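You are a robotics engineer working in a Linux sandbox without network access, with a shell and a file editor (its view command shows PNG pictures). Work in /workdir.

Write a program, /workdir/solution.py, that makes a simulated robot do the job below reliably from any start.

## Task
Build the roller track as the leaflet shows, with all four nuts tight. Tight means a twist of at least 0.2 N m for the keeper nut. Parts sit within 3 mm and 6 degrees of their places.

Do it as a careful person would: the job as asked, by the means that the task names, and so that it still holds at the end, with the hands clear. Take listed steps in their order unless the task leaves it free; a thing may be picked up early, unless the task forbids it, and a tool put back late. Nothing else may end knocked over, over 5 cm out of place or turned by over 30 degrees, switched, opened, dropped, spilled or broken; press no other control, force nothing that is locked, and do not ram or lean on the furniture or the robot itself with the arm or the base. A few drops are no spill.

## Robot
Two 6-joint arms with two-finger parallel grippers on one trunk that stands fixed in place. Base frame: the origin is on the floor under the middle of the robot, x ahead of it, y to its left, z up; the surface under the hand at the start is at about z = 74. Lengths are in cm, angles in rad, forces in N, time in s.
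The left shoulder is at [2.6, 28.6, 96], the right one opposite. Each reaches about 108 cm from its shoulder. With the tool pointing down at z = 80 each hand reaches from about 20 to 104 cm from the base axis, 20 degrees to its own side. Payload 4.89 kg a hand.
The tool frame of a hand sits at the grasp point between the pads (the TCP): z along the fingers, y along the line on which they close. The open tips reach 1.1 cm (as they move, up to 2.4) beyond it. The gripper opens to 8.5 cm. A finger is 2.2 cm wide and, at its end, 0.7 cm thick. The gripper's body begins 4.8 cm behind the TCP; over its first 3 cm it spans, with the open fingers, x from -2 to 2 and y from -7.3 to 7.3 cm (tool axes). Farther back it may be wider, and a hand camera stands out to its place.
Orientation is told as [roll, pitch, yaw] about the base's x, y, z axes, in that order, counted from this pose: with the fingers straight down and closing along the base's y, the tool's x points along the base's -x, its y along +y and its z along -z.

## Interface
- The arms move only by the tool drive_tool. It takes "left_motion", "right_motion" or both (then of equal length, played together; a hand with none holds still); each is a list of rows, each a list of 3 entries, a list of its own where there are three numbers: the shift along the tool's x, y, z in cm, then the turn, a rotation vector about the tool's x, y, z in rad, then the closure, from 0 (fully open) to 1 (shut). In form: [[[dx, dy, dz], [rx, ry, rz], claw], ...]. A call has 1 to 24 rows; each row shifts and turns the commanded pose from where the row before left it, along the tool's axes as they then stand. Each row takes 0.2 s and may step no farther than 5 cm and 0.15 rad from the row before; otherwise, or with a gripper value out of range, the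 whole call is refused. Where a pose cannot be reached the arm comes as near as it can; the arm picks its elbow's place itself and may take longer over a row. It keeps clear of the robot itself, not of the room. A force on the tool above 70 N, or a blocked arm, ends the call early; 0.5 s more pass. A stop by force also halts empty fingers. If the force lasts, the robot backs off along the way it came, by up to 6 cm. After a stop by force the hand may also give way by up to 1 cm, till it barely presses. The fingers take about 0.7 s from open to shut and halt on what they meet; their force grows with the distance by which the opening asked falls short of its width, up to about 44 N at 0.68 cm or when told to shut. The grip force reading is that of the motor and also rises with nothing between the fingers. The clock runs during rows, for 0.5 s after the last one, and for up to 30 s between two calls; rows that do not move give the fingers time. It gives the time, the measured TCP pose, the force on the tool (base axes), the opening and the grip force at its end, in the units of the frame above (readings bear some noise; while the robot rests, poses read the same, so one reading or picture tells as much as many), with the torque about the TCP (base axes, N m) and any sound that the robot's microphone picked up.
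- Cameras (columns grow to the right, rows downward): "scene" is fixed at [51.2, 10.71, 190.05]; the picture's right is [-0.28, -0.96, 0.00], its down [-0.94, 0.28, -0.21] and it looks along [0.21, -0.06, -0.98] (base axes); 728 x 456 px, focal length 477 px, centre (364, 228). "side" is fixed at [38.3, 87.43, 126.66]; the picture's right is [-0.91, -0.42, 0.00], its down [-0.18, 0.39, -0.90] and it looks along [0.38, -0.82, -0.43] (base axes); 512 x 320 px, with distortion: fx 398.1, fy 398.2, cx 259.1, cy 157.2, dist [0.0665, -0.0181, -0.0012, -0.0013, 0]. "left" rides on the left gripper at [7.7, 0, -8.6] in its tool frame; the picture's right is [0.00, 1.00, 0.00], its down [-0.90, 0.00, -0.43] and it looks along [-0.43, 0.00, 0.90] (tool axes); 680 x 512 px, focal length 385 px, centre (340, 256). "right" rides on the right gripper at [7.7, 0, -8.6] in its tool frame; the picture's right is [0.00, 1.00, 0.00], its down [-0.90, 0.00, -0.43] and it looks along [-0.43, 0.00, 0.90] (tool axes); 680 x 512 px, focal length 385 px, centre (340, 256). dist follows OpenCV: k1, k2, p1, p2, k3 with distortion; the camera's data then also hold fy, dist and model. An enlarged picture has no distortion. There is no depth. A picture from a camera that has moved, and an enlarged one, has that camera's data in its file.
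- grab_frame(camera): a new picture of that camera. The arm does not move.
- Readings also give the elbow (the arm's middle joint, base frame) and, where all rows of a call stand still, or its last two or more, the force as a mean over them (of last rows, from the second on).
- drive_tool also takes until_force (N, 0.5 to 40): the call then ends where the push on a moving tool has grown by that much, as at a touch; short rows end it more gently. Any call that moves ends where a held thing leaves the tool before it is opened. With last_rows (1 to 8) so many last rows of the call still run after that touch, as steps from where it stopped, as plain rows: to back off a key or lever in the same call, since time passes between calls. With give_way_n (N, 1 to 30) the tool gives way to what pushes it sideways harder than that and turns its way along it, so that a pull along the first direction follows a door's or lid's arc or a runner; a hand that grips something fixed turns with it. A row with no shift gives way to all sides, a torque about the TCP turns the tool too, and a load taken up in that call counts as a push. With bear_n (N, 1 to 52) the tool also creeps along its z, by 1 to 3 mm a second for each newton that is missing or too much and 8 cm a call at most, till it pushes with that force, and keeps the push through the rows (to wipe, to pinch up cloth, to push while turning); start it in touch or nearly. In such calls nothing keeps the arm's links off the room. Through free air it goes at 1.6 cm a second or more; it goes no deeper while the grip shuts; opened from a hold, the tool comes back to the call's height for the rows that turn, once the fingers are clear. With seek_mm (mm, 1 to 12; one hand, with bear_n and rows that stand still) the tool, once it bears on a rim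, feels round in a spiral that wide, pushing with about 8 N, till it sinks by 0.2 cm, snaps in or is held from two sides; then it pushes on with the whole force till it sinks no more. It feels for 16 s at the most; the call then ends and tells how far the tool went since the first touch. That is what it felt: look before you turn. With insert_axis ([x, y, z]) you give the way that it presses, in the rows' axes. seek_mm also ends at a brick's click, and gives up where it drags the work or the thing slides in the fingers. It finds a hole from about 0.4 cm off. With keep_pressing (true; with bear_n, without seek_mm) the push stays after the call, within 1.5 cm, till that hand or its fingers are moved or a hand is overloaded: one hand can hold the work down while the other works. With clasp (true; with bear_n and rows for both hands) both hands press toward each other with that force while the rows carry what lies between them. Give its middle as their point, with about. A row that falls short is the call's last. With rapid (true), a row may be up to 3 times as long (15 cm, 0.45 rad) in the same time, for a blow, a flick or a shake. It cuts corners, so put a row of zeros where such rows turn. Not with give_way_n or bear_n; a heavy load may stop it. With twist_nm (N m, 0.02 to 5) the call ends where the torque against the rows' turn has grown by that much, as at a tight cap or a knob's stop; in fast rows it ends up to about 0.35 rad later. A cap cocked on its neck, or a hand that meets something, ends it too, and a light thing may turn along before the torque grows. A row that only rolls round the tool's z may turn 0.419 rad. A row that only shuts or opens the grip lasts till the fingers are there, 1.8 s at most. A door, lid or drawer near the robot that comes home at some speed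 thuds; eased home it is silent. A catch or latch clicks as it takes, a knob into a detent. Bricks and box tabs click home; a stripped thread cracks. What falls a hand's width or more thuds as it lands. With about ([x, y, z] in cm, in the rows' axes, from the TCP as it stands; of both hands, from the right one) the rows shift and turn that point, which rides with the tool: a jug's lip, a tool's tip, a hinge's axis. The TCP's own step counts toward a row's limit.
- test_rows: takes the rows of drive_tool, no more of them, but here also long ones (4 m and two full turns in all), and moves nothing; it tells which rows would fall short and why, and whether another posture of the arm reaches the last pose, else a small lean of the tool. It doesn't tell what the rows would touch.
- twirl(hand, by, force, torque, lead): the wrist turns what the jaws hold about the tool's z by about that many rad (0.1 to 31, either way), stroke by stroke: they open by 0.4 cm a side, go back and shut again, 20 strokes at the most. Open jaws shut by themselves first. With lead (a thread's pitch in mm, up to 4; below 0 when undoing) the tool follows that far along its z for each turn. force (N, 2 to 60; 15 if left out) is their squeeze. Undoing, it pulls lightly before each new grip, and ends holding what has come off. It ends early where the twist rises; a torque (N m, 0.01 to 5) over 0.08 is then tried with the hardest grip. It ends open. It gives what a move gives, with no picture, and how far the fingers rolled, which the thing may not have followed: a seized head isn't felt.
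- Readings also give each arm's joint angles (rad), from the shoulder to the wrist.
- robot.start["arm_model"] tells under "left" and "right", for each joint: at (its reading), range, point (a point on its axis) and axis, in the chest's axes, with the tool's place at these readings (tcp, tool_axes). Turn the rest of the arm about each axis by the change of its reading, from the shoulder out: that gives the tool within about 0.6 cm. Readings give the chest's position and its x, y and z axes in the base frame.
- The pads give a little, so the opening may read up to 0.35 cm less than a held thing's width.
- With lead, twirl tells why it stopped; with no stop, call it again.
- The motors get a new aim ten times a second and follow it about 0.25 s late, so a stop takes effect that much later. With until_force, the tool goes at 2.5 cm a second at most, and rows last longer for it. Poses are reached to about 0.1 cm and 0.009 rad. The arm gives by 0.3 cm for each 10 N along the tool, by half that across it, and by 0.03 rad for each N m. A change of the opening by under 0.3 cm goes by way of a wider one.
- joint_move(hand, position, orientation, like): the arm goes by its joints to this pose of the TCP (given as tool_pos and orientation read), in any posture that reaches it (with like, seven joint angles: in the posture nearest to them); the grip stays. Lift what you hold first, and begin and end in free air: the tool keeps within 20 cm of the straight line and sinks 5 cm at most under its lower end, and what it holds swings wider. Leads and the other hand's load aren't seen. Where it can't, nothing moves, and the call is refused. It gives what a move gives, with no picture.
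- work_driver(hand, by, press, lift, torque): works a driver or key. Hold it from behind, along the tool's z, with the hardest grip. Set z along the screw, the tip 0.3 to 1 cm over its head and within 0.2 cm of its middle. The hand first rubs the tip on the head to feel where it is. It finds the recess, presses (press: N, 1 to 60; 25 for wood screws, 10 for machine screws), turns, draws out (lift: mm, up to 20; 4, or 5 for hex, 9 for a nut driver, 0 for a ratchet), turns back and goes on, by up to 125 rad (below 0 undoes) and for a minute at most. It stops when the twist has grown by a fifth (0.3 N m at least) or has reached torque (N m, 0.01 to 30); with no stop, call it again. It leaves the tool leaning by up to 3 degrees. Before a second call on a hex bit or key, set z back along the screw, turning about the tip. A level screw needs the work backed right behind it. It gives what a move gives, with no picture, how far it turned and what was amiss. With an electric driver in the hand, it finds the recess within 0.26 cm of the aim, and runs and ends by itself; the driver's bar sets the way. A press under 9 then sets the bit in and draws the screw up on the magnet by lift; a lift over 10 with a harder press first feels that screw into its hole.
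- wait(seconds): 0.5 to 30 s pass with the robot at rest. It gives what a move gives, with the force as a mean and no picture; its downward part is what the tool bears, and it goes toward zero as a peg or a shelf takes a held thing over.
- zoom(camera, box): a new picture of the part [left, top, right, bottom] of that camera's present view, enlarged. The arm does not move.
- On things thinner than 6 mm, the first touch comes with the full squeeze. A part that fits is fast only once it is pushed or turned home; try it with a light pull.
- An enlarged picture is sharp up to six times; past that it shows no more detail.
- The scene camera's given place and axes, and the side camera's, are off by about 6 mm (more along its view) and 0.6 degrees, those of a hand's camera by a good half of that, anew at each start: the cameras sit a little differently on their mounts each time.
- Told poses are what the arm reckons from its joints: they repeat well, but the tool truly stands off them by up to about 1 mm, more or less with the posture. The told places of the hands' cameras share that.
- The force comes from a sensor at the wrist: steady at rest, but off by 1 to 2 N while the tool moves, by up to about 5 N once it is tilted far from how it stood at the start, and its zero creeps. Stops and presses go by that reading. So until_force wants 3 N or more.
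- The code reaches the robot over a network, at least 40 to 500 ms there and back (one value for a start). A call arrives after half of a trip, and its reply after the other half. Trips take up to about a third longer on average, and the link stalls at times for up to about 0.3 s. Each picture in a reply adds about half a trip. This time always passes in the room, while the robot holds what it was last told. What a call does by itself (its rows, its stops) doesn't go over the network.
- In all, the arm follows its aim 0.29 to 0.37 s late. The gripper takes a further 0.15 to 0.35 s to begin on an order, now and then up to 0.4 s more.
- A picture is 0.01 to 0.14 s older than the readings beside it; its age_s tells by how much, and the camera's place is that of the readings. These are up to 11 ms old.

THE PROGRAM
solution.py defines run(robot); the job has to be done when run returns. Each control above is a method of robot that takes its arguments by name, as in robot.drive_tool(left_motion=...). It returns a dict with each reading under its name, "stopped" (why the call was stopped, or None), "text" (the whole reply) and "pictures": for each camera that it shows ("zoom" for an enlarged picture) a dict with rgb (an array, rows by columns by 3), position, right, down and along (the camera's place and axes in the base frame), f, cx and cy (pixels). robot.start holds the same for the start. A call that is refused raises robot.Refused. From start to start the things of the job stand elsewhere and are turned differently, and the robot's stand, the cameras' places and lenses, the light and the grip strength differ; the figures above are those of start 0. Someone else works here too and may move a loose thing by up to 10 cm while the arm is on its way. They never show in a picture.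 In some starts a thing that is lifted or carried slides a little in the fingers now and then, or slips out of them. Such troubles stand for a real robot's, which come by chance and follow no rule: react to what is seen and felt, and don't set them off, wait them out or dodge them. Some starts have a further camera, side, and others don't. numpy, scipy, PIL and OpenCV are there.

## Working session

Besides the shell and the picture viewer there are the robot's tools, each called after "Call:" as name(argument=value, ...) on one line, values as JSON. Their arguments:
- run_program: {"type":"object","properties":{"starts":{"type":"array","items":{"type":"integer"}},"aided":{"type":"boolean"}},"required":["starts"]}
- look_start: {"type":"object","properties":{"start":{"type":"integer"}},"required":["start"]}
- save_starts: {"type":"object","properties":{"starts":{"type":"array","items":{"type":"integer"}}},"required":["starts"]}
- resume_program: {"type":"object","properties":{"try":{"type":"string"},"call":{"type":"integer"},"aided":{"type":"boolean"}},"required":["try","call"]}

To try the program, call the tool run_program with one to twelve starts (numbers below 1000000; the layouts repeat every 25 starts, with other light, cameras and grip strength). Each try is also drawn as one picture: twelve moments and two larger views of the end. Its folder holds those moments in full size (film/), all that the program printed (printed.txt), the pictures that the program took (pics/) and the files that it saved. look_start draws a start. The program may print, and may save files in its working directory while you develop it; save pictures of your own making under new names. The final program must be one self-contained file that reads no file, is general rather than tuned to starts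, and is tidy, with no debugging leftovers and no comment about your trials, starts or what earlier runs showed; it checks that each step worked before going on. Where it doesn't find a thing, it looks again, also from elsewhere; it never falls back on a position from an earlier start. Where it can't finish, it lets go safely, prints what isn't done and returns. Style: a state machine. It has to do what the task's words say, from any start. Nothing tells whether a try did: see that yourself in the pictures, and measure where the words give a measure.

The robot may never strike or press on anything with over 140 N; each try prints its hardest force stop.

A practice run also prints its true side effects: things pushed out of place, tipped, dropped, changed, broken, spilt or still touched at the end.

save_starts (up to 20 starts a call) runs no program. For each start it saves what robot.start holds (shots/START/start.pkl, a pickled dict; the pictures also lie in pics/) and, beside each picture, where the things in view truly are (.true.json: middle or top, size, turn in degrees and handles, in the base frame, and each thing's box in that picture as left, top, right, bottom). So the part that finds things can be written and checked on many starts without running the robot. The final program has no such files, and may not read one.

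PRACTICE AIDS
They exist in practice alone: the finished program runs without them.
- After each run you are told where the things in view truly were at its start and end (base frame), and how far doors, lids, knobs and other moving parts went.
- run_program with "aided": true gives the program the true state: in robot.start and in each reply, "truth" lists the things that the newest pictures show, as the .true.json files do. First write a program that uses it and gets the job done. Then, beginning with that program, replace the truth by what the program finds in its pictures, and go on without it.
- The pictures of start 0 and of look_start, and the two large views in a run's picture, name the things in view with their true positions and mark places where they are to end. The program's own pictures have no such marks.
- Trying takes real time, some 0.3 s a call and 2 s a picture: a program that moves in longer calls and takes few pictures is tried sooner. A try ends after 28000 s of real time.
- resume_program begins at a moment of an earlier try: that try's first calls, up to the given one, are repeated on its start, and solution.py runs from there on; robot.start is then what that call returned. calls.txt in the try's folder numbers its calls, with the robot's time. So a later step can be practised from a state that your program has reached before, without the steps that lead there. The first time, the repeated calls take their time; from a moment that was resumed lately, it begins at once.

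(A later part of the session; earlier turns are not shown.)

Call:
run_program(starts=[50,52,54,64,67,69,51,55,56,57])

```text
start 50: the program ran to its end; ended at 1106 s after 478 calls; force stops 0; side effects: none; picture: runs/010_start50/film.png
truly, at the start (base frame, cm): bearing block middle [83.3, -38.3, 75.1], turned -164.0 degrees; bearing block middle [69.1, -29.4, 75.1], turned -44.0 degrees; bearing block middle [89.8, -23.5, 75.1], turned -9.0 degrees; bearing block middle [70.7, -38.3, 75.1], turned -17.0 degrees; bearing block middle [77.9, -46.4, 75.1], turned 50.0 degrees; bearing block middle [89.2, -36.6, 75.1], turned 63.0 degrees; track roller middle [73.1, 14.2, 75.9], turned 168.0 degrees; track roller middle [86.5, 32.9, 76.7], turned -90.0 degrees; track roller middle [84.5, 44.6, 75.9], turned -107.0 degrees; keeper bar middle [66.7, -7.4, 74.5], turned -62.0 degrees; guide roller middle [70.6, 26.2, 76.0], turned 70.0 degrees; keeper bar middle [97.4, -8.0, 74.5], turned -99.0 degrees; guide roller middle [62.6, 13.7, 76.0], turned 169.0 degrees; length stop middle [75.6, -29.2, 77.7], turned -175.0 degrees; keeper nut middle [80.3, -28.7, 74.8], turned -48.0 degrees; keeper nut middle [84.4, -23.2, 74.8], turned 75.0 degrees
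truly, at the end (base frame, cm): bearing block middle [78.6, 7.5, 77.9], turned -90.0 degrees; bearing block middle [91.4, 7.5, 77.9], turned -91.0 degrees; bearing block middle [91.4, -7.5, 77.9], turned -90.0 degrees; bearing block middle [78.6, 0.0, 77.9], turned -90.0 degrees; bearing block middle [78.6, -7.5, 77.9], turned 90.0 degrees; bearing block middle [91.4, 0.0, 77.9], turned 90.0 degrees; track roller middle [85.1, 7.5, 78.4], turned -90.0 degrees; track roller middle [85.0, -7.6, 78.4], turned -90.0 degrees; track roller middle [85.1, 0.0, 78.4], turned -90.0 degrees; keeper bar middle [91.4, 0.0, 79.5], turned 90.0 degrees; guide roller middle [70.6, 26.2, 76.0], turned 70.0 degrees; keeper bar middle [78.6, 0.0, 79.5], turned -90.0 degrees; guide roller middle [62.6, 13.7, 76.0], turned 169.0 degrees; length stop middle [75.6, -29.2, 77.7], turned -175.0 degrees; keeper nut middle [80.3, -28.7, 74.8], turned -48.0 degrees; keeper nut middle [84.4, -23.2, 74.8], turned 75.0 degrees
Not done: 2 of the keeper bars not in place.
Not done: 4 of the keeper nuts not in place.
Not done: 2 of the guide rollers not in place.
Not done: 1 of the length stops not in place.
380 track roller: it slipped out of the fingers; 568 keeper bar: not in its place; 633 keeper bar: not in its place; 716 keeper bar: not in its place; 760 keeper bar: not where it was; 802 keeper bar: not where it was
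clock 1106.0 calls 478 placed 9

start 52: the program ran to its end; ended at 1760 s after 788 calls; force stops 0; side effects: none; picture: runs/010_start52/film.png
truly, at the start (base frame, cm): bearing block middle [69.4, -45.3, 75.1], turned 145.0 degrees; bearing block middle [88.2, -37.3, 75.1], turned 82.0 degrees; bearing block middle [87.0, -27.5, 75.1], turned 73.0 degrees; bearing block middle [79.2, -47.7, 75.1], turned 75.0 degrees; bearing block middle [107.5, -26.3, 75.1], turned 35.0 degrees; bearing block middle [69.8, -28.6, 75.1], turned -84.0 degrees; track roller middle [69.8, 26.1, 75.9], turned -74.0 degrees; track roller middle [86.5, 32.9, 76.7], turned -90.0 degrees; track roller middle [87.5, 44.8, 76.1], turned 94.0 degrees; keeper bar middle [66.8, 3.5, 74.5], turned -88.0 degrees; guide roller middle [61.7, -4.4, 76.0], turned 89.0 degrees; keeper bar middle [73.9, 6.7, 74.5], turned 90.0 degrees; guide roller middle [95.2, 23.2, 76.0], turned 121.0 degrees; length stop middle [100.5, -8.6, 77.7], turned 7.0 degrees; keeper nut middle [99.8, -34.4, 74.8], turned 118.0 degrees; keeper nut middle [100.9, -23.4, 74.8], turned 9.0 degrees
truly, at the end (base frame, cm): bearing block middle [78.6, -7.5, 77.9], turned 90.0 degrees; bearing block middle [91.4, -7.5, 77.9], turned 90.0 degrees; bearing block middle [91.4, 0.0, 77.9], turned 90.0 degrees; bearing block middle [78.6, 7.5, 77.9], turned 90.0 degrees; bearing block middle [78.6, 0.0, 77.9], turned 90.0 degrees; bearing block middle [91.4, 7.5, 77.9], turned -90.0 degrees; track roller middle [85.0, -7.4, 78.4], turned -90.0 degrees; track roller middle [85.0, -0.1, 78.4], turned -90.0 degrees; track roller middle [85.2, 7.5, 78.4], turned -90.0 degrees; keeper bar middle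 [91.3, 0.1, 79.5], turned -90.0 degrees; guide roller middle [61.7, -4.4, 76.0], turned 89.0 degrees; keeper bar middle [78.6, 0.1, 79.5], turned 90.0 degrees; guide roller middle [95.2, 23.2, 76.0], turned 121.0 degrees; length stop middle [100.5, -8.6, 77.7], turned 7.0 degrees; keeper nut middle [99.8, -34.4, 74.8], turned 118.0 degrees; keeper nut middle [100.9, -23.4, 74.8], turned 9.0 degrees
Not done: 2 of the keeper bars not in place.
Not done: 4 of the keeper nuts not in place.
Not done: 2 of the guide rollers not in place.
Not done: 1 of the length stops not in place.
486 keeper bar: not in its place; 545 keeper bar: not in its place; 610 keeper bar: not where it was; 685 keeper bar: to be taken afresh; 688 keeper bar: it slipped out of the fingers; 728 keeper bar: not where it was; 785 keeper bar: it slipped out of the fingers; 844 keeper bar: it slipped out of the fingers; 896 keeper bar: it slipped out of the fingers; 974 keeper bar: it slipped out of the fingers; 1065 keeper bar: not in its place; 1133 keeper bar: not in its place; 1179 keeper bar: the fi
clock 1759.5 calls 788 placed 9

start 54: the program ran to its end; ended at 1606 s after 707 calls; force stops 0; side effects: none; picture: runs/010_start54/film.png
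truly, at the start (base frame, cm): bearing block middle [38.1, -62.6, 75.1], turned 23.0 degrees; bearing block middle [52.6, -83.6, 75.1], turned 28.0 degrees; bearing block middle [46.7, -79.1, 75.1], turned 26.0 degrees; bearing block middle [31.6, -82.4, 75.1], turned -15.0 degrees; bearing block middle [41.1, -67.9, 75.1], turned -34.0 degrees; bearing block middle [33.7, -74.6, 75.1], turned -92.0 degrees; track roller middle [93.9, -42.9, 75.9], turned 50.0 degrees; track roller middle [102.0, -33.5, 75.9], turned -68.0 degrees; track roller middle [84.5, -16.8, 75.9], turned -87.0 degrees; keeper bar middle [50.9, -43.4, 74.5], turned -132.0 degrees; guide roller middle [66.1, -29.4, 76.0], turned 99.0 degrees; keeper bar middle [57.5, -45.4, 74.5], turned -137.0 degrees; guide roller middle [70.8, -24.0, 76.0], turned -147.0 degrees; length stop middle [46.2, -65.1, 77.7], turned -100.0 degrees; keeper nut middle [38.8, -55.2, 74.8], turned -180.0 degrees; keeper nut middle [30.8, -70.4, 74.8], turned -154.0 degrees
truly, at the end (base frame, cm): bearing block middle [71.7, -57.5, 77.9], turned 45.0 degrees; bearing block middle [62.6, -48.5, 77.9], turned 45.0 degrees; bearing block middle [57.4, -53.8, 77.9], turned 45.0 degrees; bearing block middle [66.4, -62.8, 77.9], turned 45.0 degrees; bearing block middle [77.0, -52.2, 77.9], turned 46.0 degrees; bearing block middle [68.0, -43.1, 77.9], turned -135.0 degrees; track roller middle [61.9, -58.4, 78.4], turned 45.0 degrees; track roller middle [72.4, -47.5, 78.4], turned -135.0 degrees; track roller middle [67.2, -53.1, 78.4], turned -135.0 degrees; keeper bar middle [70.4, -55.9, 80.8], turned 34.0 degrees; guide roller middle [66.1, -29.4, 76.0], turned 99.0 degrees; keeper bar middle [62.7, -48.5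, 79.5], turned -135.0 degrees; guide roller middle [70.8, -24.0, 76.0], turned -147.0 degrees; length stop middle [46.2, -65.1, 77.7], turned -100.0 degrees; keeper nut middle [38.8, -55.2, 74.8], turned -180.0 degrees; keeper nut middle [30.8, -70.4, 74.8], turned -154.0 degrees
Not done: 2 of the keeper bars not in place.
Not done: 4 of the keeper nuts not in place.
Not done: 2 of the guide rollers not in place.
Not done: 1 of the length stops not in place.
323 bearing block: the fingers missed it; 510 keeper bar: not in its place; 570 keeper bar: not in its place; 622 keeper bar: it slipped out of the fingers; 664 keeper bar: it slipped out of the fingers; 707 keeper bar: it slipped out of the fingers; 860 keeper bar: not in its place; 943 keeper bar: not where it was; 1025 keeper bar: not where it was; 1146 keeper bar: the fingers missed it; 1172 keeper bar: not where it was; 1207 keeper bar: not where it was; 1242 keeper bar: not where it was; 1
clock 1605.6 calls 707 placed 9

start 64: the program ran to its end; ended at 2196 s after 1110 calls; force stops 1, the hardest at 70 N; side effects: none; picture: runs/010_start64/film.png
truly, at the start (base frame, cm): bearing block middle [78.3, -40.7, 75.1], turned 133.0 degrees; bearing block middle [83.2, -49.9, 75.1], turned 157.0 degrees; bearing block middle [79.1, -45.4, 75.1], turned -148.0 degrees; bearing block middle [85.6, -36.0, 75.1], turned -110.0 degrees; bearing block middle [62.6, -33.3, 75.1], turned 154.0 degrees; bearing block middle [64.4, -41.6, 75.1], turned -14.0 degrees; track roller middle [64.6, 11.7, 75.9], turned -8.0 degrees; track roller middle [86.5, 22.9, 76.7], turned -90.0 degrees; track roller middle [77.2, 15.7, 75.9], turned -110.0 degrees; keeper bar middle [73.4, 0.5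, 74.5], turned -92.0 degrees; guide roller middle [64.8, 24.4, 76.0], turned -169.0 degrees; keeper bar middle [65.2, -14.0, 74.5], turned 86.0 degrees; guide roller middle [82.1, 38.2, 76.0], turned -162.0 degrees; length stop middle [75.9, -34.0, 77.7], turned 114.0 degrees; keeper nut middle [106.9, -31.9, 74.8], turned -115.0 degrees; keeper nut middle [98.7, -30.5, 74.8], turned 15.0 degrees
truly, at the end (base frame, cm): bearing block middle [78.6, -10.0, 77.9], turned -90.0 degrees; bearing block middle [91.4, -10.0, 77.9], turned -89.0 degrees; bearing block middle [91.4, -2.5, 77.9], turned -90.0 degrees; bearing block middle [78.6, -2.5, 77.9], turned 90.0 degrees; bearing block middle [78.6, -17.5, 77.9], turned -90.0 degrees; track roller middle [85.2, -17.5, 78.4], turned -90.0 degrees; track roller middle [85.1, -2.5, 78.4], turned -90.0 degrees; track roller middle [85.1, -10.1, 78.4], turned 90.0 degrees; keeper bar middle [72.3, -3.4, 77.9], turned -153.0 degrees; guide roller middle [64.8, 24.4, 76.0], turned -169.0 degrees; keeper bar middle [91.4, -10.0, 79.5], turned 90.0 degrees; guide roller middle [82.1, 38.2, 76.0], turned -162.0 degrees; length stop middle [75.9, -34.0, 77.7], turned 114.0 degrees; keeper nut middle [106.9, -31.9, 74.8], turned -115.0 degrees; keeper nut middle [98.7, -30.5, 74.8], turned 15.0 degrees; keeper nut middle [71.5, -19.8, 74.8], turned -106.0 degrees
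Not done: 2 of the keeper bars not in place.
Not done: 4 of the keeper nuts not in place.
Not done: 2 of the guide rollers not in place.
Not done: 1 of the length stops not in place.
248 bearing block: it slipped out of the fingers; 408 track roller: it slipped out of the fingers; 521 keeper bar: not in its place; 561 keeper bar: not in its place; 595 keeper bar: the fingers missed it; 633 keeper bar: not where it was; 724 keeper bar: to be taken afresh; 750 keeper bar: it slipped out of the fingers; 828 keeper bar: to be taken afresh; 905 keeper bar: to be taken afresh; 908 keeper bar: it slipped out of the fingers; 955 keeper bar: not in its place; 1036 keeper bar: to be t
clock 2196.2 calls 1110 placed 9

start 67: the program ran to its end; ended at 1535 s after 750 calls; force stops 0; side effects: none; picture: runs/010_start67/film.png
truly, at the start (base frame, cm): bearing block middle [75.0, -15.2, 75.1], turned -126.0 degrees; bearing block middle [74.2, -40.9, 75.1], turned 27.0 degrees; bearing block middle [79.5, -41.9, 75.1], turned -149.0 degrees; bearing block middle [74.8, -2.1, 75.1], turned -174.0 degrees; bearing block middle [76.8, -60.9, 75.1], turned 94.0 degrees; bearing block middle [66.9, -46.8, 75.1], turned -56.0 degrees; track roller middle [84.9, -6.4, 76.9], turned -20.0 degrees; track roller middle [72.1, 29.2, 75.9], turned 0.0 degrees; track roller middle [94.2, 40.3, 75.9], turned 77.0 degrees; keeper bar middle [65.5, -10.0, 74.5], turned -90.0 degrees; guide roller middle [76.3, 16.7, 76.0], turned 78.0 degrees; keeper bar middle [70.6, -20.1, 74.5], turned -92.0 degrees; guide roller middle [97.2, 10.8, 76.0], turned 99.0 degrees; length stop middle [99.3, -32.4, 77.7], turned 156.0 degrees; keeper nut middle [61.0, -6.2,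 74.8], turned -172.0 degrees; keeper nut middle [78.8, -52.2, 74.8], turned -37.0 degrees
truly, at the end (base frame, cm): bearing block middle [78.6, -17.5, 77.9], turned -90.0 degrees; bearing block middle [91.4, -10.0, 77.9], turned 91.0 degrees; bearing block middle [91.4, -2.5, 77.9], turned -90.0 degrees; bearing block middle [91.4, -17.5, 77.9], turned -91.0 degrees; bearing block middle [78.6, -2.5, 77.9], turned 90.0 degrees; bearing block middle [78.6, -10.0, 77.9], turned -90.0 degrees; track roller middle [84.8, -2.5, 78.4], turned -90.0 degrees; track roller middle [85.0, -17.5, 78.4], turned -90.0 degrees; track roller middle [85.2, -10.0, 78.4], turned 90.0 degrees; keeper bar middle [75.6, -9.1, 74.5], turned -90.0 degrees; guide roller middle [76.3, 16.7, 76.0], turned 78.0 degrees; keeper bar middle [90.6, -10.0, 80.6], turned -94.0 degrees; guide roller middle [97.2, 10.8, 76.0], turned 99.0 degrees; length stop middle [99.3, -32.4, 77.7], turned 156.0 degrees; keeper nut middle [61.0, -6.2, 74.8], turned -172.0 degrees; keeper nut middle [78.8, -52.2, 74.8], turned -37.0 degrees
Not done: 1 of the track rollers not in place.
Not done: 2 of the keeper bars not in place.
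Not done: 4 of the keeper nuts not in place.
Not done: 2 of the guide rollers not in place.
Not done: 1 of the length stops not in place.
173 bearing block: it slipped out of the fingers; 359 track roller: to be taken afresh; 387 track roller: it slipped out of the fingers; 573 keeper bar: not in its place; 616 keeper bar: not in its place; 654 keeper bar: the fingers missed it; 708 keeper bar: to be taken afresh; 710 keeper bar: it slipped out of the fingers; 751 keeper bar: it slipped out of the fingers; 876 keeper bar: it slipped out of the fingers; 1020 keeper bar: not where it was; 1117 keeper bar: to be taken afresh; 1120 ke
clock 1535.0 calls 750 placed 8

start 69: the program ran to its end; ended at 1278 s after 552 calls; force stops 0; side effects: none; picture: runs/010_start69/film.png
truly, at the start (base frame, cm): bearing block middle [97.7, -28.7, 75.1], turned 18.0 degrees; bearing block middle [86.2, -50.8, 75.1], turned 1.0 degrees; bearing block middle [66.5, -55.5, 75.1], turned 173.0 degrees; bearing block middle [103.3, -38.4, 75.1], turned -69.0 degrees; bearing block middle [86.9, -45.0, 75.1], turned -116.0 degrees; bearing block middle [65.4, -50.6, 75.1], turned -158.0 degrees; track roller middle [97.9, -0.2, 75.9], turned 23.0 degrees; track roller middle [81.3, 22.7, 76.6], turned 107.0 degrees; track roller middle [75.4, 39.0, 75.9], turned 100.0 degrees; keeper bar middle [64.2, -6.1, 74.5], turned -83.0 degrees; guide roller middle [75.6, 2.5, 76.0], turned 132.0 degrees; keeper bar middle [71.6, -14.9, 74.5], turned 96.0 degrees; guide roller middle [75.0, 12.3, 76.0], turned 76.0 degrees; length stop middle [67.9, -40.4, 77.7], turned 89.0 degrees; keeper nut middle [76.1, -39.5, 74.8], turned 136.0 degrees; keeper nut middle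 [68.0, -33.1, 74.8], turned -88.0 degrees
truly, at the end (base frame, cm): bearing block middle [78.6, -10.0, 77.9], turned 90.0 degrees; bearing block middle [91.4, -2.5, 77.9], turned 90.0 degrees; bearing block middle [78.6, -2.5, 77.9], turned -90.0 degrees; bearing block middle [78.6, -17.5, 77.9], turned -90.0 degrees; bearing block middle [91.4, -17.5, 77.9], turned -90.0 degrees; bearing block middle [91.4, -10.0, 77.9], turned -90.0 degrees; track roller middle [84.9, -2.5, 78.4], turned -90.0 degrees; track roller middle [85.0, -17.5, 78.4], turned 90.0 degrees; track roller middle [85.0, -10.0, 78.4], turned 90.0 degrees; keeper bar middle [78.6, -9.9, 79.5], turned -90.0 degrees; guide roller middle [75.6, 2.5, 76.0], turned 132.0 degrees; keeper bar middle [91.4, -10.0, 79.5], turned 90.0 degrees; guide roller middle [75.0, 12.3, 76.0], turned 76.0 degrees; length stop middle [67.9, -40.4, 77.7], turned 89.0 degrees; keeper nut middle [76.1, -39.5, 74.8], turned 136.0 degrees; keeper nut middle [68.0, -33.1, 74.8], turned -88.0 degrees
Not done: 2 of the keeper bars not in place.
Not done: 4 of the keeper nuts not in place.
Not done: 2 of the guide rollers not in place.
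Not done: 1 of the length stops not in place.
114 bearing block: the fingers missed it; 352 track roller: it slipped out of the fingers; 525 keeper bar: not in its place; 577 keeper bar: not in its place; 611 keeper bar: not where it was; 648 keeper bar: not where it was; 682 keeper bar: not where it was; 715 keeper bar: not where it was; 758 keeper bar: not where it was; 792 keeper bar: not where it was; 848 keeper bar: not where it was; 882 keeper bar: not where it was; 918 keeper bar: not where it was; 952 keeper bar: not where it was; 9
clock 1278.0 calls 552 placed 9

start 51: the program ran to its end; ended at 2143 s after 985 calls; force stops 0; side effects: none; picture: runs/010_start51/film.png
truly, at the start (base frame, cm): bearing block middle [84.1, -39.8, 75.1], turned 131.0 degrees; bearing block middle [100.6, -17.0, 75.1], turned -163.0 degrees; bearing block middle [80.1, -32.2, 75.1], turned -114.0 degrees; bearing block middle [65.1, -29.3, 75.1], turned -23.0 degrees; bearing block middle [77.3, -54.7, 75.1], turned -83.0 degrees; bearing block middle [93.4, -39.4, 75.1], turned 16.0 degrees; track roller middle [82.9, 24.3, 76.7], turned -74.0 degrees; track roller middle [98.9, 8.4, 75.9], turned -12.0 degrees; track roller middle [72.7, 19.1, 75.9], turned -79.0 degrees; keeper bar middle [62.8, -10.7, 74.5], turned -90.0 degrees; guide roller middle [67.6, 21.7, 76.0], turned 122.0 degrees; keeper bar middle [69.6, -3.6, 74.5], turned -97.0 degrees; guide roller middle [82.7, 46.1, 76.0], turned -148.0 degrees; length stop middle [74.7, -34.6, 77.7], turned -179.0 degrees; keeper nut middle [73.3, -41.7, 74.8], turned -2.0 degrees; keeper nut middle [68.4, -45.1, 74.8], turned 126.0 degrees
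truly, at the end (base frame, cm): bearing block middle [91.4, -5.0, 77.9], turned 90.0 degrees; bearing block middle [78.6, -5.0, 77.9], turned -90.0 degrees; bearing block middle [91.4, -12.5, 77.9], turned -90.0 degrees; bearing block middle [91.4, 2.5, 77.9], turned 90.0 degrees; bearing block middle [78.6, -12.5, 77.9], turned -90.0 degrees; bearing block middle [78.6, 2.5, 77.9], turned 90.0 degrees; track roller middle [85.0, -12.5, 78.4], turned -90.0 degrees; track roller middle [84.9, -5.0, 78.4], turned 90.0 degrees; track roller middle [85.1, 2.5, 78.4], turned -90.0 degrees; keeper bar middle [78.7, -5.1, 79.5], turned -90.0 degrees; guide roller middle [67.6, 21.7, 76.0], turned 122.0 degrees; keeper bar middle [91.4, -4.9, 79.5], turned -90.0 degrees; guide roller middle [82.7, 46.1, 76.0], turned -148.0 degrees; length stop middle [74.7, -34.6, 77.7], turned -179.0 degrees; keeper nut middle [73.3, -41.7, 74.8], turned -2.0 degrees; keeper nut middle [68.4, -45.1, 74.8], turned 126.0 degrees
Not done: 2 of the keeper bars not in place.
Not done: 4 of the keeper nuts not in place.
Not done: 2 of the guide rollers not in place.
Not done: 1 of the length stops not in place.
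365 track roller: to be taken afresh; 509 keeper bar: not in its place; 560 keeper bar: not in its place; 647 keeper bar: not where it was; 764 keeper bar: to be taken afresh; 836 keeper bar: to be taken afresh; 840 keeper bar: it slipped out of the fingers; 897 keeper bar: not in its place; 979 keeper bar: not in its place; 1061 keeper bar: not in its place; 1140 keeper bar: not in its place; 1230 keeper bar: not in its place; 1321 keeper bar: not in its place; 1433 keeper bar: not in its place
clock 2142.9 calls 985 placed 9

start 55: the program ran to its end; ended at 1522 s after 743 calls; force stops 0; side effects: none; picture: runs/010_start55/film.png
truly, at the start (base frame, cm): bearing block middle [104.8, -35.4, 75.1], turned -138.0 degrees; bearing block middle [81.5, -36.9, 75.1], turned -91.0 degrees; bearing block middle [91.9, -34.3, 75.1], turned -47.0 degrees; bearing block middle [95.3, -15.6, 75.1], turned 84.0 degrees; bearing block middle [74.0, -26.2, 75.1], turned 118.0 degrees; bearing block middle [68.2, -45.0, 75.1], turned -138.0 degrees; track roller middle [86.0, 22.2, 76.6], turned -26.0 degrees; track roller middle [86.5, 32.9, 76.7], turned -90.0 degrees; track roller middle [68.7, 45.2, 75.9], turned -132.0 degrees; keeper bar middle [65.4, 19.3, 74.5], turned 86.0 degrees; guide roller middle [102.8, 37.1, 76.0], turned 37.0 degrees; keeper bar middle [70.6, -5.2, 74.5], turned -91.0 degrees; guide roller middle [93.0, 45.5, 76.0], turned -10.0 degrees; length stop middle [91.6, -41.7, 77.7], turned -20.0 degrees; keeper nut middle [65.6, -37.7, 74.8], turned 86.0 degrees; keeper nut middle [96.6, -21.8, 74.8], turned 116.0 degrees
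truly, at the end (base frame, cm): bearing block middle [78.6, 0.0, 77.9], turned -90.0 degrees; bearing block middle [91.4, -7.5, 77.9], turned -90.0 degrees; bearing block middle [78.6, 7.5, 77.9], turned -90.0 degrees; bearing block middle [91.4, 7.5, 77.9], turned 90.0 degrees; bearing block middle [78.6, -7.5, 77.9], turned -90.0 degrees; track roller middle [85.1, -7.5, 78.4], turned -90.0 degrees; track roller middle [85.2, 0.0, 78.4], turned -90.0 degrees; track roller middle [85.2, 7.6, 78.4], turned -90.0 degrees; keeper bar middle [77.2, 4.0, 77.5], turned -7.0 degrees; guide roller middle [102.8, 37.1, 76.0], turned 37.0 degrees; keeper bar middle [91.4, 0.0, 79.5], turned -90.0 degrees; guide roller middle [93.0, 45.5, 76.0], turned -10.0 degrees; length stop middle [91.6, -41.7, 77.7], turned -20.0 degrees; keeper nut middle [65.6, -37.7, 74.8], turned 86.0 degrees; keeper nut middle [70.0, -11.9, 74.8], turned 145.0 degrees; keeper nut middle [71.7, -37.7, 74.8], turned 91.0 degrees
Not done: 2 of the keeper bars not in place.
Not done: 4 of the keeper nuts not in place.
Not done: 2 of the guide rollers not in place.
Not done: 1 of the length stops not in place.
405 keeper bar: not in its place; 447 keeper bar: not in its place; 477 keeper bar: not where it was; 508 keeper bar: not where it was; 539 keeper bar: not where it was; 575 keeper bar: not where it was; 602 keeper bar: not where it was; 652 keeper bar: not where it was; 781 keeper bar: to be taken afresh; 785 keeper bar: it slipped out of the fingers; 841 keeper bar: to be taken afresh; 929 keeper bar: to be taken afresh; 1000 keeper bar: to be taken afresh; 1027 keeper bar: it slipped out of t
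clock 1521.5 calls 743 placed 9

start 56: the program ran to its end; ended at 1884 s after 871 calls; force stops 0; side effects: none; picture: runs/010_start56/film.png
truly, at the start (base frame, cm): bearing block middle [68.9, -59.7, 75.1], turned -115.0 degrees; bearing block middle [69.2, -30.8, 75.1], turned 107.0 degrees; bearing block middle [76.2, -31.9, 75.1], turned 107.0 degrees; bearing block middle [84.0, -29.1, 75.1], turned 143.0 degrees; bearing block middle [96.8, -8.0, 75.1], turned -76.0 degrees; bearing block middle [96.8, -41.9, 75.1], turned -53.0 degrees; track roller middle [71.9, 22.0, 75.9], turned -89.0 degrees; track roller middle [102.6, 30.3, 75.9], turned 170.0 degrees; track roller middle [89.3, 46.8, 75.9], turned -134.0 degrees; keeper bar middle [65.6, -1.5, 74.5], turned -91.0 degrees; guide roller middle [100.1, 5.7, 76.0], turned 78.0 degrees; keeper bar middle [71.7, -3.1, 74.5], turned -90.0 degrees; guide roller middle [76.0, 28.2, 76.0], turned 62.0 degrees; length stop middle [88.7, -39.2, 77.7], turned 77.0 degrees; keeper nut middle [70.6, -49.5, 74.8], turned -9.0 degrees; keeper nut middle [67.6, -37.4, 74.8], turned -21.0 degrees
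truly, at the end (base frame, cm): bearing block middle [78.6, -5.0, 77.9], turned -90.0 degrees; bearing block middle [78.6, 2.5, 77.9], turned 90.0 degrees; bearing block middle [91.4, -5.0, 77.9], turned 91.0 degrees; bearing block middle [91.4, -12.5, 77.9], turned 90.0 degrees; bearing block middle [91.4, 2.5, 77.9], turned -90.0 degrees; bearing block middle [78.6, -12.5, 77.9], turned -90.0 degrees; track roller middle [84.9, -12.5, 78.4], turned -90.0 degrees; track roller middle [85.0, 2.5, 78.4], turned -90.0 degrees; track roller middle [84.9, -5.0, 78.4], turned -90.0 degrees; keeper bar middle [78.6, -5.0, 79.5], turned -90.0 degrees; guide roller middle [100.1, 5.7, 76.0], turned 78.0 degrees; keeper bar middle [86.0, -24.0, 77.5], turned -117.0 degrees; guide roller middle [76.0, 28.2, 76.0], turned 62.0 degrees; length stop middle [88.7, -39.2, 77.7], turned 77.0 degrees; keeper nut middle [70.6, -49.5, 74.8], turned -9.0 degrees; keeper nut middle [67.6, -37.4, 74.8], turned -21.0 degrees
Not done: 2 of the keeper bars not in place.
Not done: 4 of the keeper nuts not in place.
Not done: 2 of the guide rollers not in place.
Not done: 1 of the length stops not in place.
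271 bearing block: it slipped out of the fingers; 469 keeper bar: not in its place; 523 keeper bar: not in its place; 612 keeper bar: to be taken afresh; 617 keeper bar: it slipped out of the fingers; 677 keeper bar: not in its place; 714 keeper bar: it slipped out of the fingers; 765 keeper bar: it slipped out of the fingers; 859 keeper bar: not in its place; 955 keeper bar: it slipped out of the fingers; 976 track roller: no longer in its place; 1017 keeper bar: it slipped out of the fingers; 
clock 1883.6 calls 871 placed 9

start 57: the program ran to its end; ended at 628 s after 136 calls; force stops 0; side effects: none; picture: runs/010_start57/film.png
truly, at the start (base frame, cm): bearing block middle [77.5, -45.1, 75.1], turned 158.0 degrees; bearing block middle [75.3, -36.7, 75.1], turned 151.0 degrees; bearing block middle [67.3, -20.7, 75.1], turned 57.0 degrees; bearing block middle [97.2, -6.3, 75.1], turned -173.0 degrees; bearing block middle [100.3, -20.3, 75.1], turned 110.0 degrees; bearing block middle [61.5, -19.1, 75.1], turned -175.0 degrees; track roller middle [74.6, 19.9, 75.9], turned -172.0 degrees; track roller middle [86.7, 27.4, 76.2], turned -5.0 degrees; track roller middle [71.7, 31.5, 75.9], turned 83.0 degrees; keeper bar middle [64.9, 6.1, 74.5], turned -86.0 degrees; guide roller middle [107.2, 20.2, 76.0], turned 124.0 degrees; keeper bar middle [71.4, -3.0, 74.5], turned 80.0 degrees; guide roller middle [66.7, 46.5, 76.0], turned -47.0 degrees; length stop middle [85.6, -24.0, 77.7], turned 66.0 degrees; keeper nut middle [77.2, -32.2, 74.8], turned -1.0 degrees; keeper nut middle [99.6, -13.2, 74.8], turned 162.0 degrees
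truly, at the end (base frame, cm): bearing block middle [77.5, -45.1, 75.1], turned 158.0 degrees; bearing block middle [75.3, -36.7, 75.1], turned 151.0 degrees; bearing block middle [91.4, 7.5, 77.9], turned 90.0 degrees; bearing block middle [97.2, -6.3, 75.1], turned -173.0 degrees; bearing block middle [100.3, -20.3, 75.1], turned 110.0 degrees; bearing block middle [61.5, -19.1, 75.1], turned -175.0 degrees; track roller middle [74.6, 19.9, 75.9], turned -172.0 degrees; track roller middle [86.7, 27.4, 76.2], turned -5.0 degrees; track roller middle [71.7, 31.5, 75.9], turned 83.0 degrees; keeper bar middle [64.9, 6.1, 74.5], turned -86.0 degrees; guide roller middle [107.2, 20.2, 76.0], turned 124.0 degrees; keeper bar middle [71.4, -3.0, 74.5], turned 80.0 degrees; guide roller middle [66.7, 46.5, 76.0], turned -47.0 degrees; length stop middle [85.6, -24.0, 77.7], turned 66.0 degrees; keeper nut middle [77.2, -32.2, 74.8], turned -1.0 degrees; keeper nut middle [99.6, -13.2, 74.8], turned 162.0 degrees
Not done: 5 of the bearing blocks not in place.
Not done: 3 of the track rollers not in place.
Not done: 2 of the keeper bars not in place.
Not done: 4 of the keeper nuts not in place.
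Not done: 2 of the guide rollers not in place.
Not done: 1 of the length stops not in place.
64 bearing block: no way to it; 95 bearing block: no way to it; 103 bearing block: no way to it; 111 bearing block: no way to it; 120 bearing block: no way to it; 128 bearing block: no way to it; 136 bearing block: no way to it; 144 bearing block: no way to it; 154 bearing block: no way to it; 161 bearing block: no way to it; 170 bearing block: no way to it; 215 bearing block: no way to it; 220 bearing block: no way to it; 228 bearing block: no way to it; 235 bearing block: no way to it; 243 bea
clock 628.1 calls 136 placed 1
```

```bash
cd /workdir; cat dev/tr.sh dev/rl.py; grep -n 'keeper bar' runs/010_start50/trace.txt | cut -c1-200 | head -40; for s in 52 54 64 67 69 51 55 56; do grep 'seat keeper bar' runs/010_start$s/trace.txt | head -3; done; echo; grep 'seat keeper bar' runs/009_start25/trace.txt
```

```text
#!/bin/bash
# tr.sh run from to
sed -n "$2,$3p" /workdir/runs/$1/trace.txt | grep -v 'grab_frame' | sed -e 's/the commanded pose.*//; s/drive_tool //; s/stopped in row/STOP/; s/the force on the tool changed by as much as was asked/force/; s/ (right hand)//; s/ (left hand)//; s/ M \[[^]]*\]//; s/{.until_force.: 5.0}/UF/; s/ {} / /; s/rows /r/; s/claw /c/' | cut -c1-${4:-170}
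from lib import *
def load_run(name):
    return pickle.load(open(f'/workdir/runs/{name}/states.pkl','rb'))
class J: pass
def world_at(run,n=None,name=None,idx=None):
    if idx is None:
        idx=[i for i,(k,nm,d) in enumerate(run['states']) if (n is None or k==n) and (name is None or nm==name)][-1]
    d=run['states'][idx][2]
    w=World(); w.plate,w.leaflet=d['plate'],d['leaflet']
    for nm,T,seat,f in d['parts']:
        p=Part(KIND[nm],T); p.seat=seat; p.failures=f; w.parts.append(p)
    r=dict(run['start']); arms=[Arm(None,r,'right'),Arm(None,r,'left')]
    for a,v in zip(arms,d['arms']): _,a.mount,a.tint,a.home,a.keep_off,a.claw=v
    return w,arms,d
def sight_at(name,run,n):
    e=[l for l in run['looks'] if l[0]==n][0]
    _,side,tool,mount,tint,op,f,c=e
    files=sorted((f for f in glob.glob(f'/workdir/runs/{name}/pics/*.png') if not os.path.basename(f).startswith('000') and ('left' in f or 'right' in f)),key=lambda f:int(os.path.basename(f).split('_')[0]))
    fn=files[[l[0] for l in run['looks']].index(n)+len(files)-len(run['looks'])]; assert side in fn
    a=FakeArm(side); a.tool=tool; a.mount=mount; a.tint=tint
    s=Sight(dict(rgb=np.array(Image.open(fn).convert('RGB')),f=f,cx=c[0]+.5,cy=c[1]+.5),tool@mount,[(hand_shape(round(op,1)),tool)],a); s.n=n
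    return s
38:    seat keeper bar 0 0.0 [-0.0, -0.0, 0.0]
39:    seat keeper bar 1 0.0 [-0.0, 0.0, -0.0]
58:[35] approach keeper bar [97.4, -8.1, 74.4] -> None right cost 7.3 w 2.2 room 2 tilt 22/22 hold [0.0, 6.96, 2.32]
62:    recognise keeper bar True [97.42, -7.96, 74.46] moved [0.139, 0.002] merit 0.64
71:    held keeper bar 0.9 shift [-0.056, -0.01, 0.076] turn [0.002, -0.001, -0.0]
79:    recognise keeper bar True [100.1, -36.02, 74.44] moved [0.069, 0.01] merit 0.95
80:* 135 keeper bar set down on the table
307:    recognise keeper bar True [66.73, -7.34, 74.45] moved [0.104, 0.003] merit 0.66
439:[228] approach keeper bar [66.7, -7.3, 74.5] -> 1 right cost 5.9 w 2.2 room 3 tilt 15/15 hold [-0.0, 4.59, 2.19]
443:    recognise keeper bar True [66.74, -7.4, 74.44] moved [0.069, 0.002] merit 0.9
454:    held keeper bar 0.8 shift [0.089, 0.037, 0.463] turn [0.006, 0.073, -0.009]
457:    held keeper bar 0.85 shift [0.021, 0.004, -0.02] turn [-0.003, 0.006, 0.002]
469:    seat keeper bar 1 0.0 [-0.0, 0.0, -0.0]
470:* 568 keeper bar: not in its place
481:    seat keeper bar 0 0.0 [-0.0, -0.0, 0.0]
482:    seat keeper bar 1 0.0 [-0.0, 0.0, -0.0]
493:[258] approach keeper bar [100.1, -36.0, 74.4] -> 0 right cost 3.3 w 2.2 room 3 tilt 0/0 hold [-0.0, 4.0, 2.03]
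496:    recognise keeper bar True [100.03, -36.08, 74.42] moved [0.098, 0.003] merit 0.95
505:    held keeper bar 0.85 shift [-0.047, -0.016, 0.01] turn [-0.0, -0.0, 0.004]
508:    held keeper bar 0.88 shift [-0.001, 0.0, 0.011] turn [0.0, 0.001, 0.0]
522:    seat keeper bar 0 0.0 [-0.0, -0.0, 0.0]
523:* 633 keeper bar: not in its place
534:    recognise keeper bar True [91.47, 0.07, 79.34] moved [0.551, 0.05] merit 0.0
535:    seat keeper bar 0 0.0 [-0.0, -0.0, 0.0]
546:[286] approach keeper bar [78.6, 0.0, 80.0] -> None right cost 3.1 w 2.2 room 2 tilt 4/0 hold [0.0, -4.0, 2.03]
549:    recognise keeper bar True [78.63, 0.11, 79.91] moved [0.136, 0.03] merit 0.0
558:    held keeper bar 0.94 shift [0.068, -0.0, 0.833] turn [-0.0, 0.052, -0.002]
566:    recognise keeper bar True [70.03, 0.0, 74.44] moved [0.214, 0.002] merit 0.93
567:* 686 keeper bar set down on the table
569:[298] approach keeper bar [70.0, 0.0, 74.4] -> 0 right cost 2.8 w 2.2 room 3 tilt 0/0 hold [0.0, -4.0, 2.03]
572:    recognise keeper bar True [70.03, -0.0, 74.43] moved [0.014, 0.001] merit 0.93
581:    held keeper bar 0.86 shift [-0.001, -0.041, 0.014] turn [-0.0, 0.0, 0.003]
584:    held keeper bar 0.92 shift [-0.002, 0.005, 0.006] turn [0.001, 0.004, -0.0]
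598:    seat keeper bar 0 0.0 [-0.0, -0.0, 0.0]
599:* 716 keeper bar: not in its place
610:    recognise keeper bar True [78.58, 0.04, 80.02] moved [12.902, 0.076] merit 0.82
611:    seat keeper bar 1 0.0 [-0.0, 0.0, -0.0]
622:[326] approach keeper bar [78.6, 0.0, 80.0] -> 1 right cost 5.7 w 2.2 room 2 tilt 13/15 hold [0.0, 4.53, 1.96]
625:    recognise keeper bar True [78.65, 0.13, 79.7] moved [0.336, 0.026] merit 0.0
627:[328] approach keeper bar [78.6, 0.1, 79.7] -> 1 right cost 5.9 w 2.2 room 2 tilt 16/15 hold [-0.0, -4.53, 1.96]
    seat keeper bar 0 0.0 [-0.0, 0.0, -0.0]
    seat keeper bar 1 0.0 [-0.0, 0.0, 0.0]
    seat keeper bar 1 0.0 [-0.0, 0.0, 0.0]
    seat keeper bar 0 0.0 [-0.0, 0.0, 0.0]
    seat keeper bar 1 0.0 [-0.0, 0.0, 0.0]
    seat keeper bar 1 0.0 [-0.0, 0.0, 0.0]
    seat keeper bar 0 0.0 [0.0, 0.0, 0.0]
    seat keeper bar 1 0.0 [0.0, 0.0, 0.0]
    seat keeper bar 1 0.0 [0.0, 0.0, 0.0]
    seat keeper bar 0 0.0 [-0.0, -0.0, 0.0]
    seat keeper bar 1 0.0 [-0.0, -0.0, 0.0]
    seat keeper bar 1 0.0 [-0.0, -0.0, 0.0]
    seat keeper bar 0 0.0 [0.0, -0.0, 0.0]
    seat keeper bar 1 0.0 [0.0, 0.0, 0.0]
    seat keeper bar 1 0.0 [0.0, 0.0, 0.0]
    seat keeper bar 0 0.0 [0.0, 0.0, 0.0]
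    seat keeper bar 1 0.0 [0.0, 0.0, -0.0]
    seat keeper bar 1 0.0 [0.0, 0.0, -0.0]
    seat keeper bar 0 0.0 [0.0, -0.0, 0.0]
    seat keeper bar 1 0.0 [0.0, -0.0, 0.0]
    seat keeper bar 1 0.0 [0.0, -0.0, 0.0]
    seat keeper bar 0 0.0 [0.0, 0.0, 0.0]
    seat keeper bar 1 0.0 [0.0, 0.0, 0.0]
    seat keeper bar 1 0.0 [0.0, 0.0, 0.0]

    seat keeper bar 0 0.13 [0.09, 0.01, -0.0]
    seat keeper bar 1 0.12 [0.03, 0.01, 1.92]
    seat keeper bar 1 0.97 [-0.01, 0.0, 0.21]
    seat keeper bar 0 0.1 [-0.13, -0.0, 0.08]
    seat keeper bar 0 0.99 [0.02, 0.0, 0.12]
    seat keeper bar 1 0.84 [-0.1, 0.07, 0.02]
    seat keeper bar 0 0.83 [-0.01, -0.03, 0.02]
    seat keeper bar 1 0.89 [-0.06, 0.07, -0.08]
    seat keeper bar 0 0.91 [-0.02, -0.02, -0.0]
    seat keeper bar 1 0.91 [-0.05, 0.07, -0.1]
    seat keeper bar 0 0.92 [-0.01, -0.04, -0.0]
    seat keeper bar 1 0.91 [-0.0, 0.01, -0.18]
    seat keeper bar 0 0.89 [-0.02, -0.01, -0.04]
```

```bash
cd /workdir && cut -c1-220 runs/010_start57/trace.txt | sed -n 30,110p
```

```text
  #28 grab_frame {'camera': 'left'}
  #29 drive_tool l rows 24 claw 0.0 {} t=54.3 pos [87.21, 5.12, 92.42] F [0.3, 0.5, 0.6] M [-0.09, 0.05, 0.0] op 8.51  {'the right forearm leant on something, up to 7 N': '', 'stops so far': 1}
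  #30 drive_tool l rows 7 claw 0.0 {} t=56.5 pos [85.22, 1.12, 91.92] F [0.1, 0.1, -0.2] M [-0.02, 0.02, 0.0] op 8.51  {'the right forearm leant on something, up to 6 N': '', 'stops so far': 1}
  #31 grab_frame {'camera': 'left'}
  #32 drive_tool l rows 14 claw 0.0 {} t=60.1 pos [84.44, 2.5, 91.9] F [-1.2, -0.2, 0.6] M [0.03, -0.18, 0.01] op 8.51  {'the right forearm leant on something, up to 7 N': '', 'stops so far': 1}
  #33 grab_frame {'camera': 'left'}
  #34 drive_tool l rows 14 claw 0.0 {} t=63.8 pos [85.7, 3.27, 91.88] F [-0.1, 0.3, -0.4] M [-0.05, -0.01, 0.0] op 8.51  {'the right forearm leant on something, up to 6 N': '', 'stops so far': 1}
  #35 grab_frame {'camera': 'left'}
    seat keeper bar 0 0.0 [0.0, 0.0, 0.0]
    seat keeper bar 1 0.0 [0.0, -0.0, 0.0]
    seat length stop 0 0.05 [0.02, -0.0, 0.0]
    seat track roller 0 0.14 [-0.04, 0.01, -0.01]
    seat track roller 1 0.14 [0.1, -0.02, -0.02]
    seat track roller 2 0.11 [-0.07, -0.06, 0.0]
    seat bearing block 0 0.14 [0.04, -0.04, 0.0]
    seat bearing block 1 0.16 [-0.04, 0.13, -0.01]
    seat bearing block 2 0.11 [-0.06, 0.04, -0.0]
    seat bearing block 3 0.13 [-0.01, 0.07, -0.0]
    seat bearing block 4 0.16 [-0.03, 0.04, -0.01]
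    seat bearing block 5 0.1 [-0.02, 0.0, -0.01]
    seat guide roller 0 0.07 [0.0, -0.0, -0.0]
    seat guide roller 1 0.03 [0.02, 0.01, -0.01]
    seat keeper nut 0 0.14 [0.07, -0.0, -0.01]
    seat keeper nut 1 0.19 [-0.03, -0.05, -0.01]
    seat keeper nut 2 0.09 [0.0, -0.0, -0.0]
    seat keeper nut 3 0.04 [-0.02, -0.02, -0.01]
* 64 found 18 parts
[35] choose
[35] approach bearing block [100.3, -20.3, 75.0] -> 4 right cost 3.2 w 2.6 room 3 tilt 15/15 hold [-0.7, 0.0, 2.6]
* 64 bearing block: no way to it
  #36 drive_tool r rows 3 claw 0.47 {} t=95.2 pos [45.62, -43.6, 111.6] F [0.0, 0.0, 0.2] M [0.0, -0.01, -0.02] op 4.52  {'the right forearm leant on something, up to 7 N': '', 'stops so far': 1}
[36] search
[36] choose
[36] approach bearing block [67.3, -20.6, 75.0] -> 4 right cost 3.2 w 2.6 room 3 tilt 15/15 hold [0.7, 0.0, 2.6]
* 95 bearing block: no way to it
  #37 drive_tool r rows 3 claw 0.47 {} t=103.1 pos [45.67, -43.6, 114.07] F [0.3, -0.4, 0.6] M [0.03, 0.05, -0.01] op 4.52  {'the right forearm leant on something, up to 14 N': '', 'stops so far': 1}
[37] search
[37] choose
[37] approach bearing block [61.5, -19.1, 75.0] -> 4 right cost 3.3 w 2.6 room 3 tilt 15/15 hold [-0.7, 0.0, 2.6]
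* 103 bearing block: no way to it
  #38 drive_tool r rows 3 claw 0.47 {} t=111.4 pos [45.61, -43.58, 116.59] F [0.1, -0.8, 0.5] M [0.1, 0.02, -0.02] op 4.52  {'the right forearm leant on something, up to 42 N': '', 'hardest press of base, trunk or arm so
[38] search
[38] choose
[38] approach bearing block [75.3, -36.7, 75.0] -> 4 right cost 3.3 w 2.6 room 3 tilt 15/15 hold [-0.7, 0.0, 2.6]
* 111 bearing block: no way to it
  #39 drive_tool r rows 3 claw 0.47 {} t=119.5 pos [45.61, -43.58, 119.02] F [1.1, -0.5, -0.5] M [0.06, 0.15, -0.02] op 4.52  {'the right forearm leant on something, up to 18 N': '', 'hardest press of base, trunk or arm 
[39] search
[39] choose
[39] approach bearing block [77.5, -45.1, 75.0] -> 4 right cost 3.3 w 2.6 room 3 tilt 15/15 hold [0.7, -0.0, 2.6]
* 120 bearing block: no way to it
  #40 drive_tool r rows 3 claw 0.47 {} t=127.8 pos [45.63, -43.6, 121.57] F [0.5, 0.1, 0.1] M [-0.02, 0.06, -0.02] op 4.52  {'the right forearm leant on something, up to 20 N': '', 'hardest press of base, trunk or arm so
[40] search
[40] choose
[40] approach bearing block [100.3, -20.3, 75.0] -> 4 right cost 3.6 w 2.6 room 3 tilt 15/15 hold [-0.7, 0.0, 2.6]
* 128 bearing block: no way to it
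  #41 drive_tool r rows 3 claw 0.47 {} t=136.0 pos [45.67, -43.6, 123.99] F [0.3, -0.2, -0.2] M [0.03, 0.04, -0.02] op 4.52  {'the right forearm leant on something, up to 32 N': '', 'hardest press of base, trunk or arm s
[41] search
[41] choose
[41] approach bearing block [100.3, -20.3, 75.0] -> 4 right cost 3.5 w 2.6 room 3 tilt 15/15 hold [-0.7, 0.0, 2.6]
* 136 bearing block: no way to it
  #42 drive_tool r rows 3 claw 0.47 {} t=144.5 pos [45.67, -43.64, 126.49] F [0.3, -0.5, 0.0] M [0.06, 0.04, -0.03] op 4.52  {'the right forearm leant on something, up to 22 N': '', 'hardest press of base, trunk or arm s
[42] search
[42] choose
[42] approach bearing block [67.3, -20.6, 75.0] -> 4 right cost 3.6 w 2.6 room 3 tilt 15/15 hold [0.7, 0.0, 2.6]
* 144 bearing block: no way to it
  #43 drive_tool r rows 3 claw 0.47 {} t=153.5 pos [45.68, -43.62, 128.98] F [0.1, -0.1, 0.7] M [-0.03, 0.01, -0.01] op 4.52  {'the right forearm leant on something, up to 36 N': '', 'hardest press of base, trunk or arm 
[43] search
[43] choose
[43] approach bearing block [67.3, -20.6, 75.0] -> 4 right cost 3.5 w 2.6 room 3 tilt 15/15 hold [0.7, 0.0, 2.6]
* 154 bearing block: no way to it
  #44 drive_tool r rows 3 claw 0.47 {} t=161.0 pos [45.72, -43.61, 131.47] F [-0.3, -0.1, 0.4] M [-0.02, -0.03, -0.02] op 4.52  {'the right forearm leant on something, up to 27 N': '', 'hardest press of base, trunk or ar
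[44] search
[44] choose
[44] approach bearing block [61.5, -19.1, 75.0] -> 4 right cost 3.6 w 2.6 room 3 tilt 15/15 hold [-0.7, 0.0, 2.6]
* 161 bearing block: no way to it
  #45 drive_tool r rows 3 claw 0.47 {} t=169.5 pos [45.75, -43.68, 133.94] F [0.6, -0.5, -0.1] M [0.07, 0.1, -0.02] op 4.52  {'the right forearm leant on something, up to 23 N': '', 'hardest press of base, trunk or arm s
[45] search
[45] choose
[45] approach bearing block [61.5, -19.1, 75.0] -> 4 right cost 3.6 w 2.6 room 3 tilt 15/15 hold [-0.7, 0.0, 2.6]
* 170 bearing block: no way to it
  #46 drive_tool r rows 3 claw 0.47 {} t=177.9 pos [45.73, -43.63, 136.43] F [0.2, -0.6, -0.6] M [0.05, 0.03, 0.0] op 4.52  {'the right forearm leant on something, up to 12 N': '', 'hardest press of base, trunk or arm so
```

```bash
cd /workdir && cut -c1-400 runs/010_start57/trace.txt | sed -n 1,30p; grep -l 'leant' runs/*/trace.txt; grep -h 'leant' runs/*/trace.txt | grep -v -c xx; ls runs/010_start57/film runs/010_start57/pics | head -50
```

```text
[0] locate
[0] survey
  #1 drive_tool l rows 13 claw 0.0 {} t=4.2 pos [35.06, 66.47, 110.1] F [-0.7, 0.0, 0.3] M [0.0, -0.11, -0.01] op 8.51  
  #2 drive_tool r rows 5 claw 0.0 {} t=6.0 pos [75.04, -25.82, 94.69] F [0.1, 0.6, 0.6] M [-0.09, 0.02, 0.02] op 8.51  
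  #3 grab_frame {'camera': 'right'}
  #4 drive_tool r rows 7 claw 0.0 {} t=8.4 pos [74.94, -49.27, 94.7] F [-0.9, 0.3, 0.9] M [-0.04, -0.14, 0.0] op 8.51  
  #5 grab_frame {'camera': 'right'}
  #6 drive_tool r rows 17 claw 0.0 {} t=12.8 pos [95.72, -50.14, 94.73] F [0.2, -0.3, 0.8] M [0.01, 0.06, 0.03] op 8.51  
  #7 grab_frame {'camera': 'right'}
  #8 drive_tool r rows 7 claw 0.0 {} t=15.2 pos [96.03, -27.26, 94.66] F [0.0, -0.5, 0.8] M [0.03, 0.01, 0.02] op 8.51  
  #9 grab_frame {'camera': 'right'}
  #10 drive_tool r rows 15 claw 0.0 {} t=19.1 pos [91.12, 0.75, 92.4] F [0.9, -0.7, 0.5] M [0.07, 0.12, 0.02] op 8.51  
  #11 grab_frame {'camera': 'right'}
  #12 drive_tool r rows 6 claw 0.0 {} t=21.2 pos [71.9, -2.29, 94.69] F [0.2, -0.3, 0.5] M [0.04, 0.03, -0.03] op 8.51  
  #13 grab_frame {'camera': 'right'}
  #14 drive_tool r rows 10 claw 0.0 {} t=24.1 pos [85.17, -4.77, 91.86] F [-0.2, -0.6, 0.3] M [0.07, -0.02, -0.01] op 8.51  
  #15 grab_frame {'camera': 'right'}
  #16 drive_tool r rows 14 claw 0.0 {} t=27.9 pos [84.36, -6.06, 91.88] F [0.4, 0.3, 0.1] M [-0.05, 0.04, -0.02] op 8.51  
  #17 grab_frame {'camera': 'right'}
  #18 drive_tool r rows 14 claw 0.0 {} t=31.7 pos [85.7, -6.8, 91.93] F [0.2, -0.7, -0.1] M [0.1, 0.01, -0.02] op 8.51  
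  #19 grab_frame {'camera': 'right'}
  #20 drive_tool r rows 17 claw 0.0 {} t=35.9 pos [45.6, -43.61, 109.07] F [-0.3, 0.3, 0.2] M [-0.06, -0.03, 0.0] op 8.51 stopped in row 17 (right hand): the arm was blocked; the commanded pose is now the measured one {'the right forearm leant on something, up to 40 N': '', 'stops so far': 1, 'stopped in row 17 (right hand)': 'the arm was blocked; the commanded pose is now the measured one'}
  #21 drive_tool l rows 16 claw 0.0 {} t=40.0 pos [74.62, 21.32, 94.68] F [0.1, 0.0, -0.6] M [0.0, 0.05, -0.01] op 8.51  {'the right forearm leant on something, up to 10 N': '', 'stops so far': 1}
  #22 grab_frame {'camera': 'left'}
  #23 drive_tool l rows 7 claw 0.0 {} t=42.3 pos [74.82, 44.72, 94.75] F [0.1, -0.7, 0.9] M [0.1, 0.0, -0.03] op 8.51  {'the right forearm leant on something, up to 12 N': '', 'stops so far': 1}
  #24 grab_frame {'camera': 'left'}
  #25 drive_tool l rows 14 claw 0.0 {} t=46.1 pos [95.98, 43.68, 94.75] F [-1.0, 1.3, 0.7] M [-0.2, -0.11, -0.03] op 8.51  {'the right forearm leant on something, up to 7 N': '', 'stops so far': 1}
  #26 grab_frame {'camera': 'left'}
  #27 drive_tool l rows 7 claw 0.0 {} t=48.5 pos [95.29, 21.06, 94.66] F [-0.9, 1.6, 0.2] M [-0.23, -0.1, -0.05] op 8.51  {'the right forearm leant on something, up to 7 N': '', 'stops so far': 1}
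  #28 grab_frame {'camera': 'left'}
runs/010_start57/trace.txt
23
runs/010_start57/film:
00_0s.png
01_24s.png
02_46s.png
03_103s.png
04_136s.png
05_170s.png
06_221s.png
07_269s.png
08_341s.png
09_429s.png
10_506s.png
11_628s.png

runs/010_start57/pics:
000_left.json
000_left.png
000_right.json
000_right.png
000_scene.json
000_scene.png
000_side.json
000_side.png
004_right.json
004_right.png
006_right.json
006_right.png
009_right.json
009_right.png
011_right.json
011_right.png
014_right.json
014_right.png
016_right.json
016_right.png
019_right.json
019_right.png
021_right.json
021_right.png
024_right.json
024_right.png
028_left.json
028_left.png
030_left.json
030_left.png
033_left.json
033_left.png
035_left.json
035_left.png
039_left.json
```

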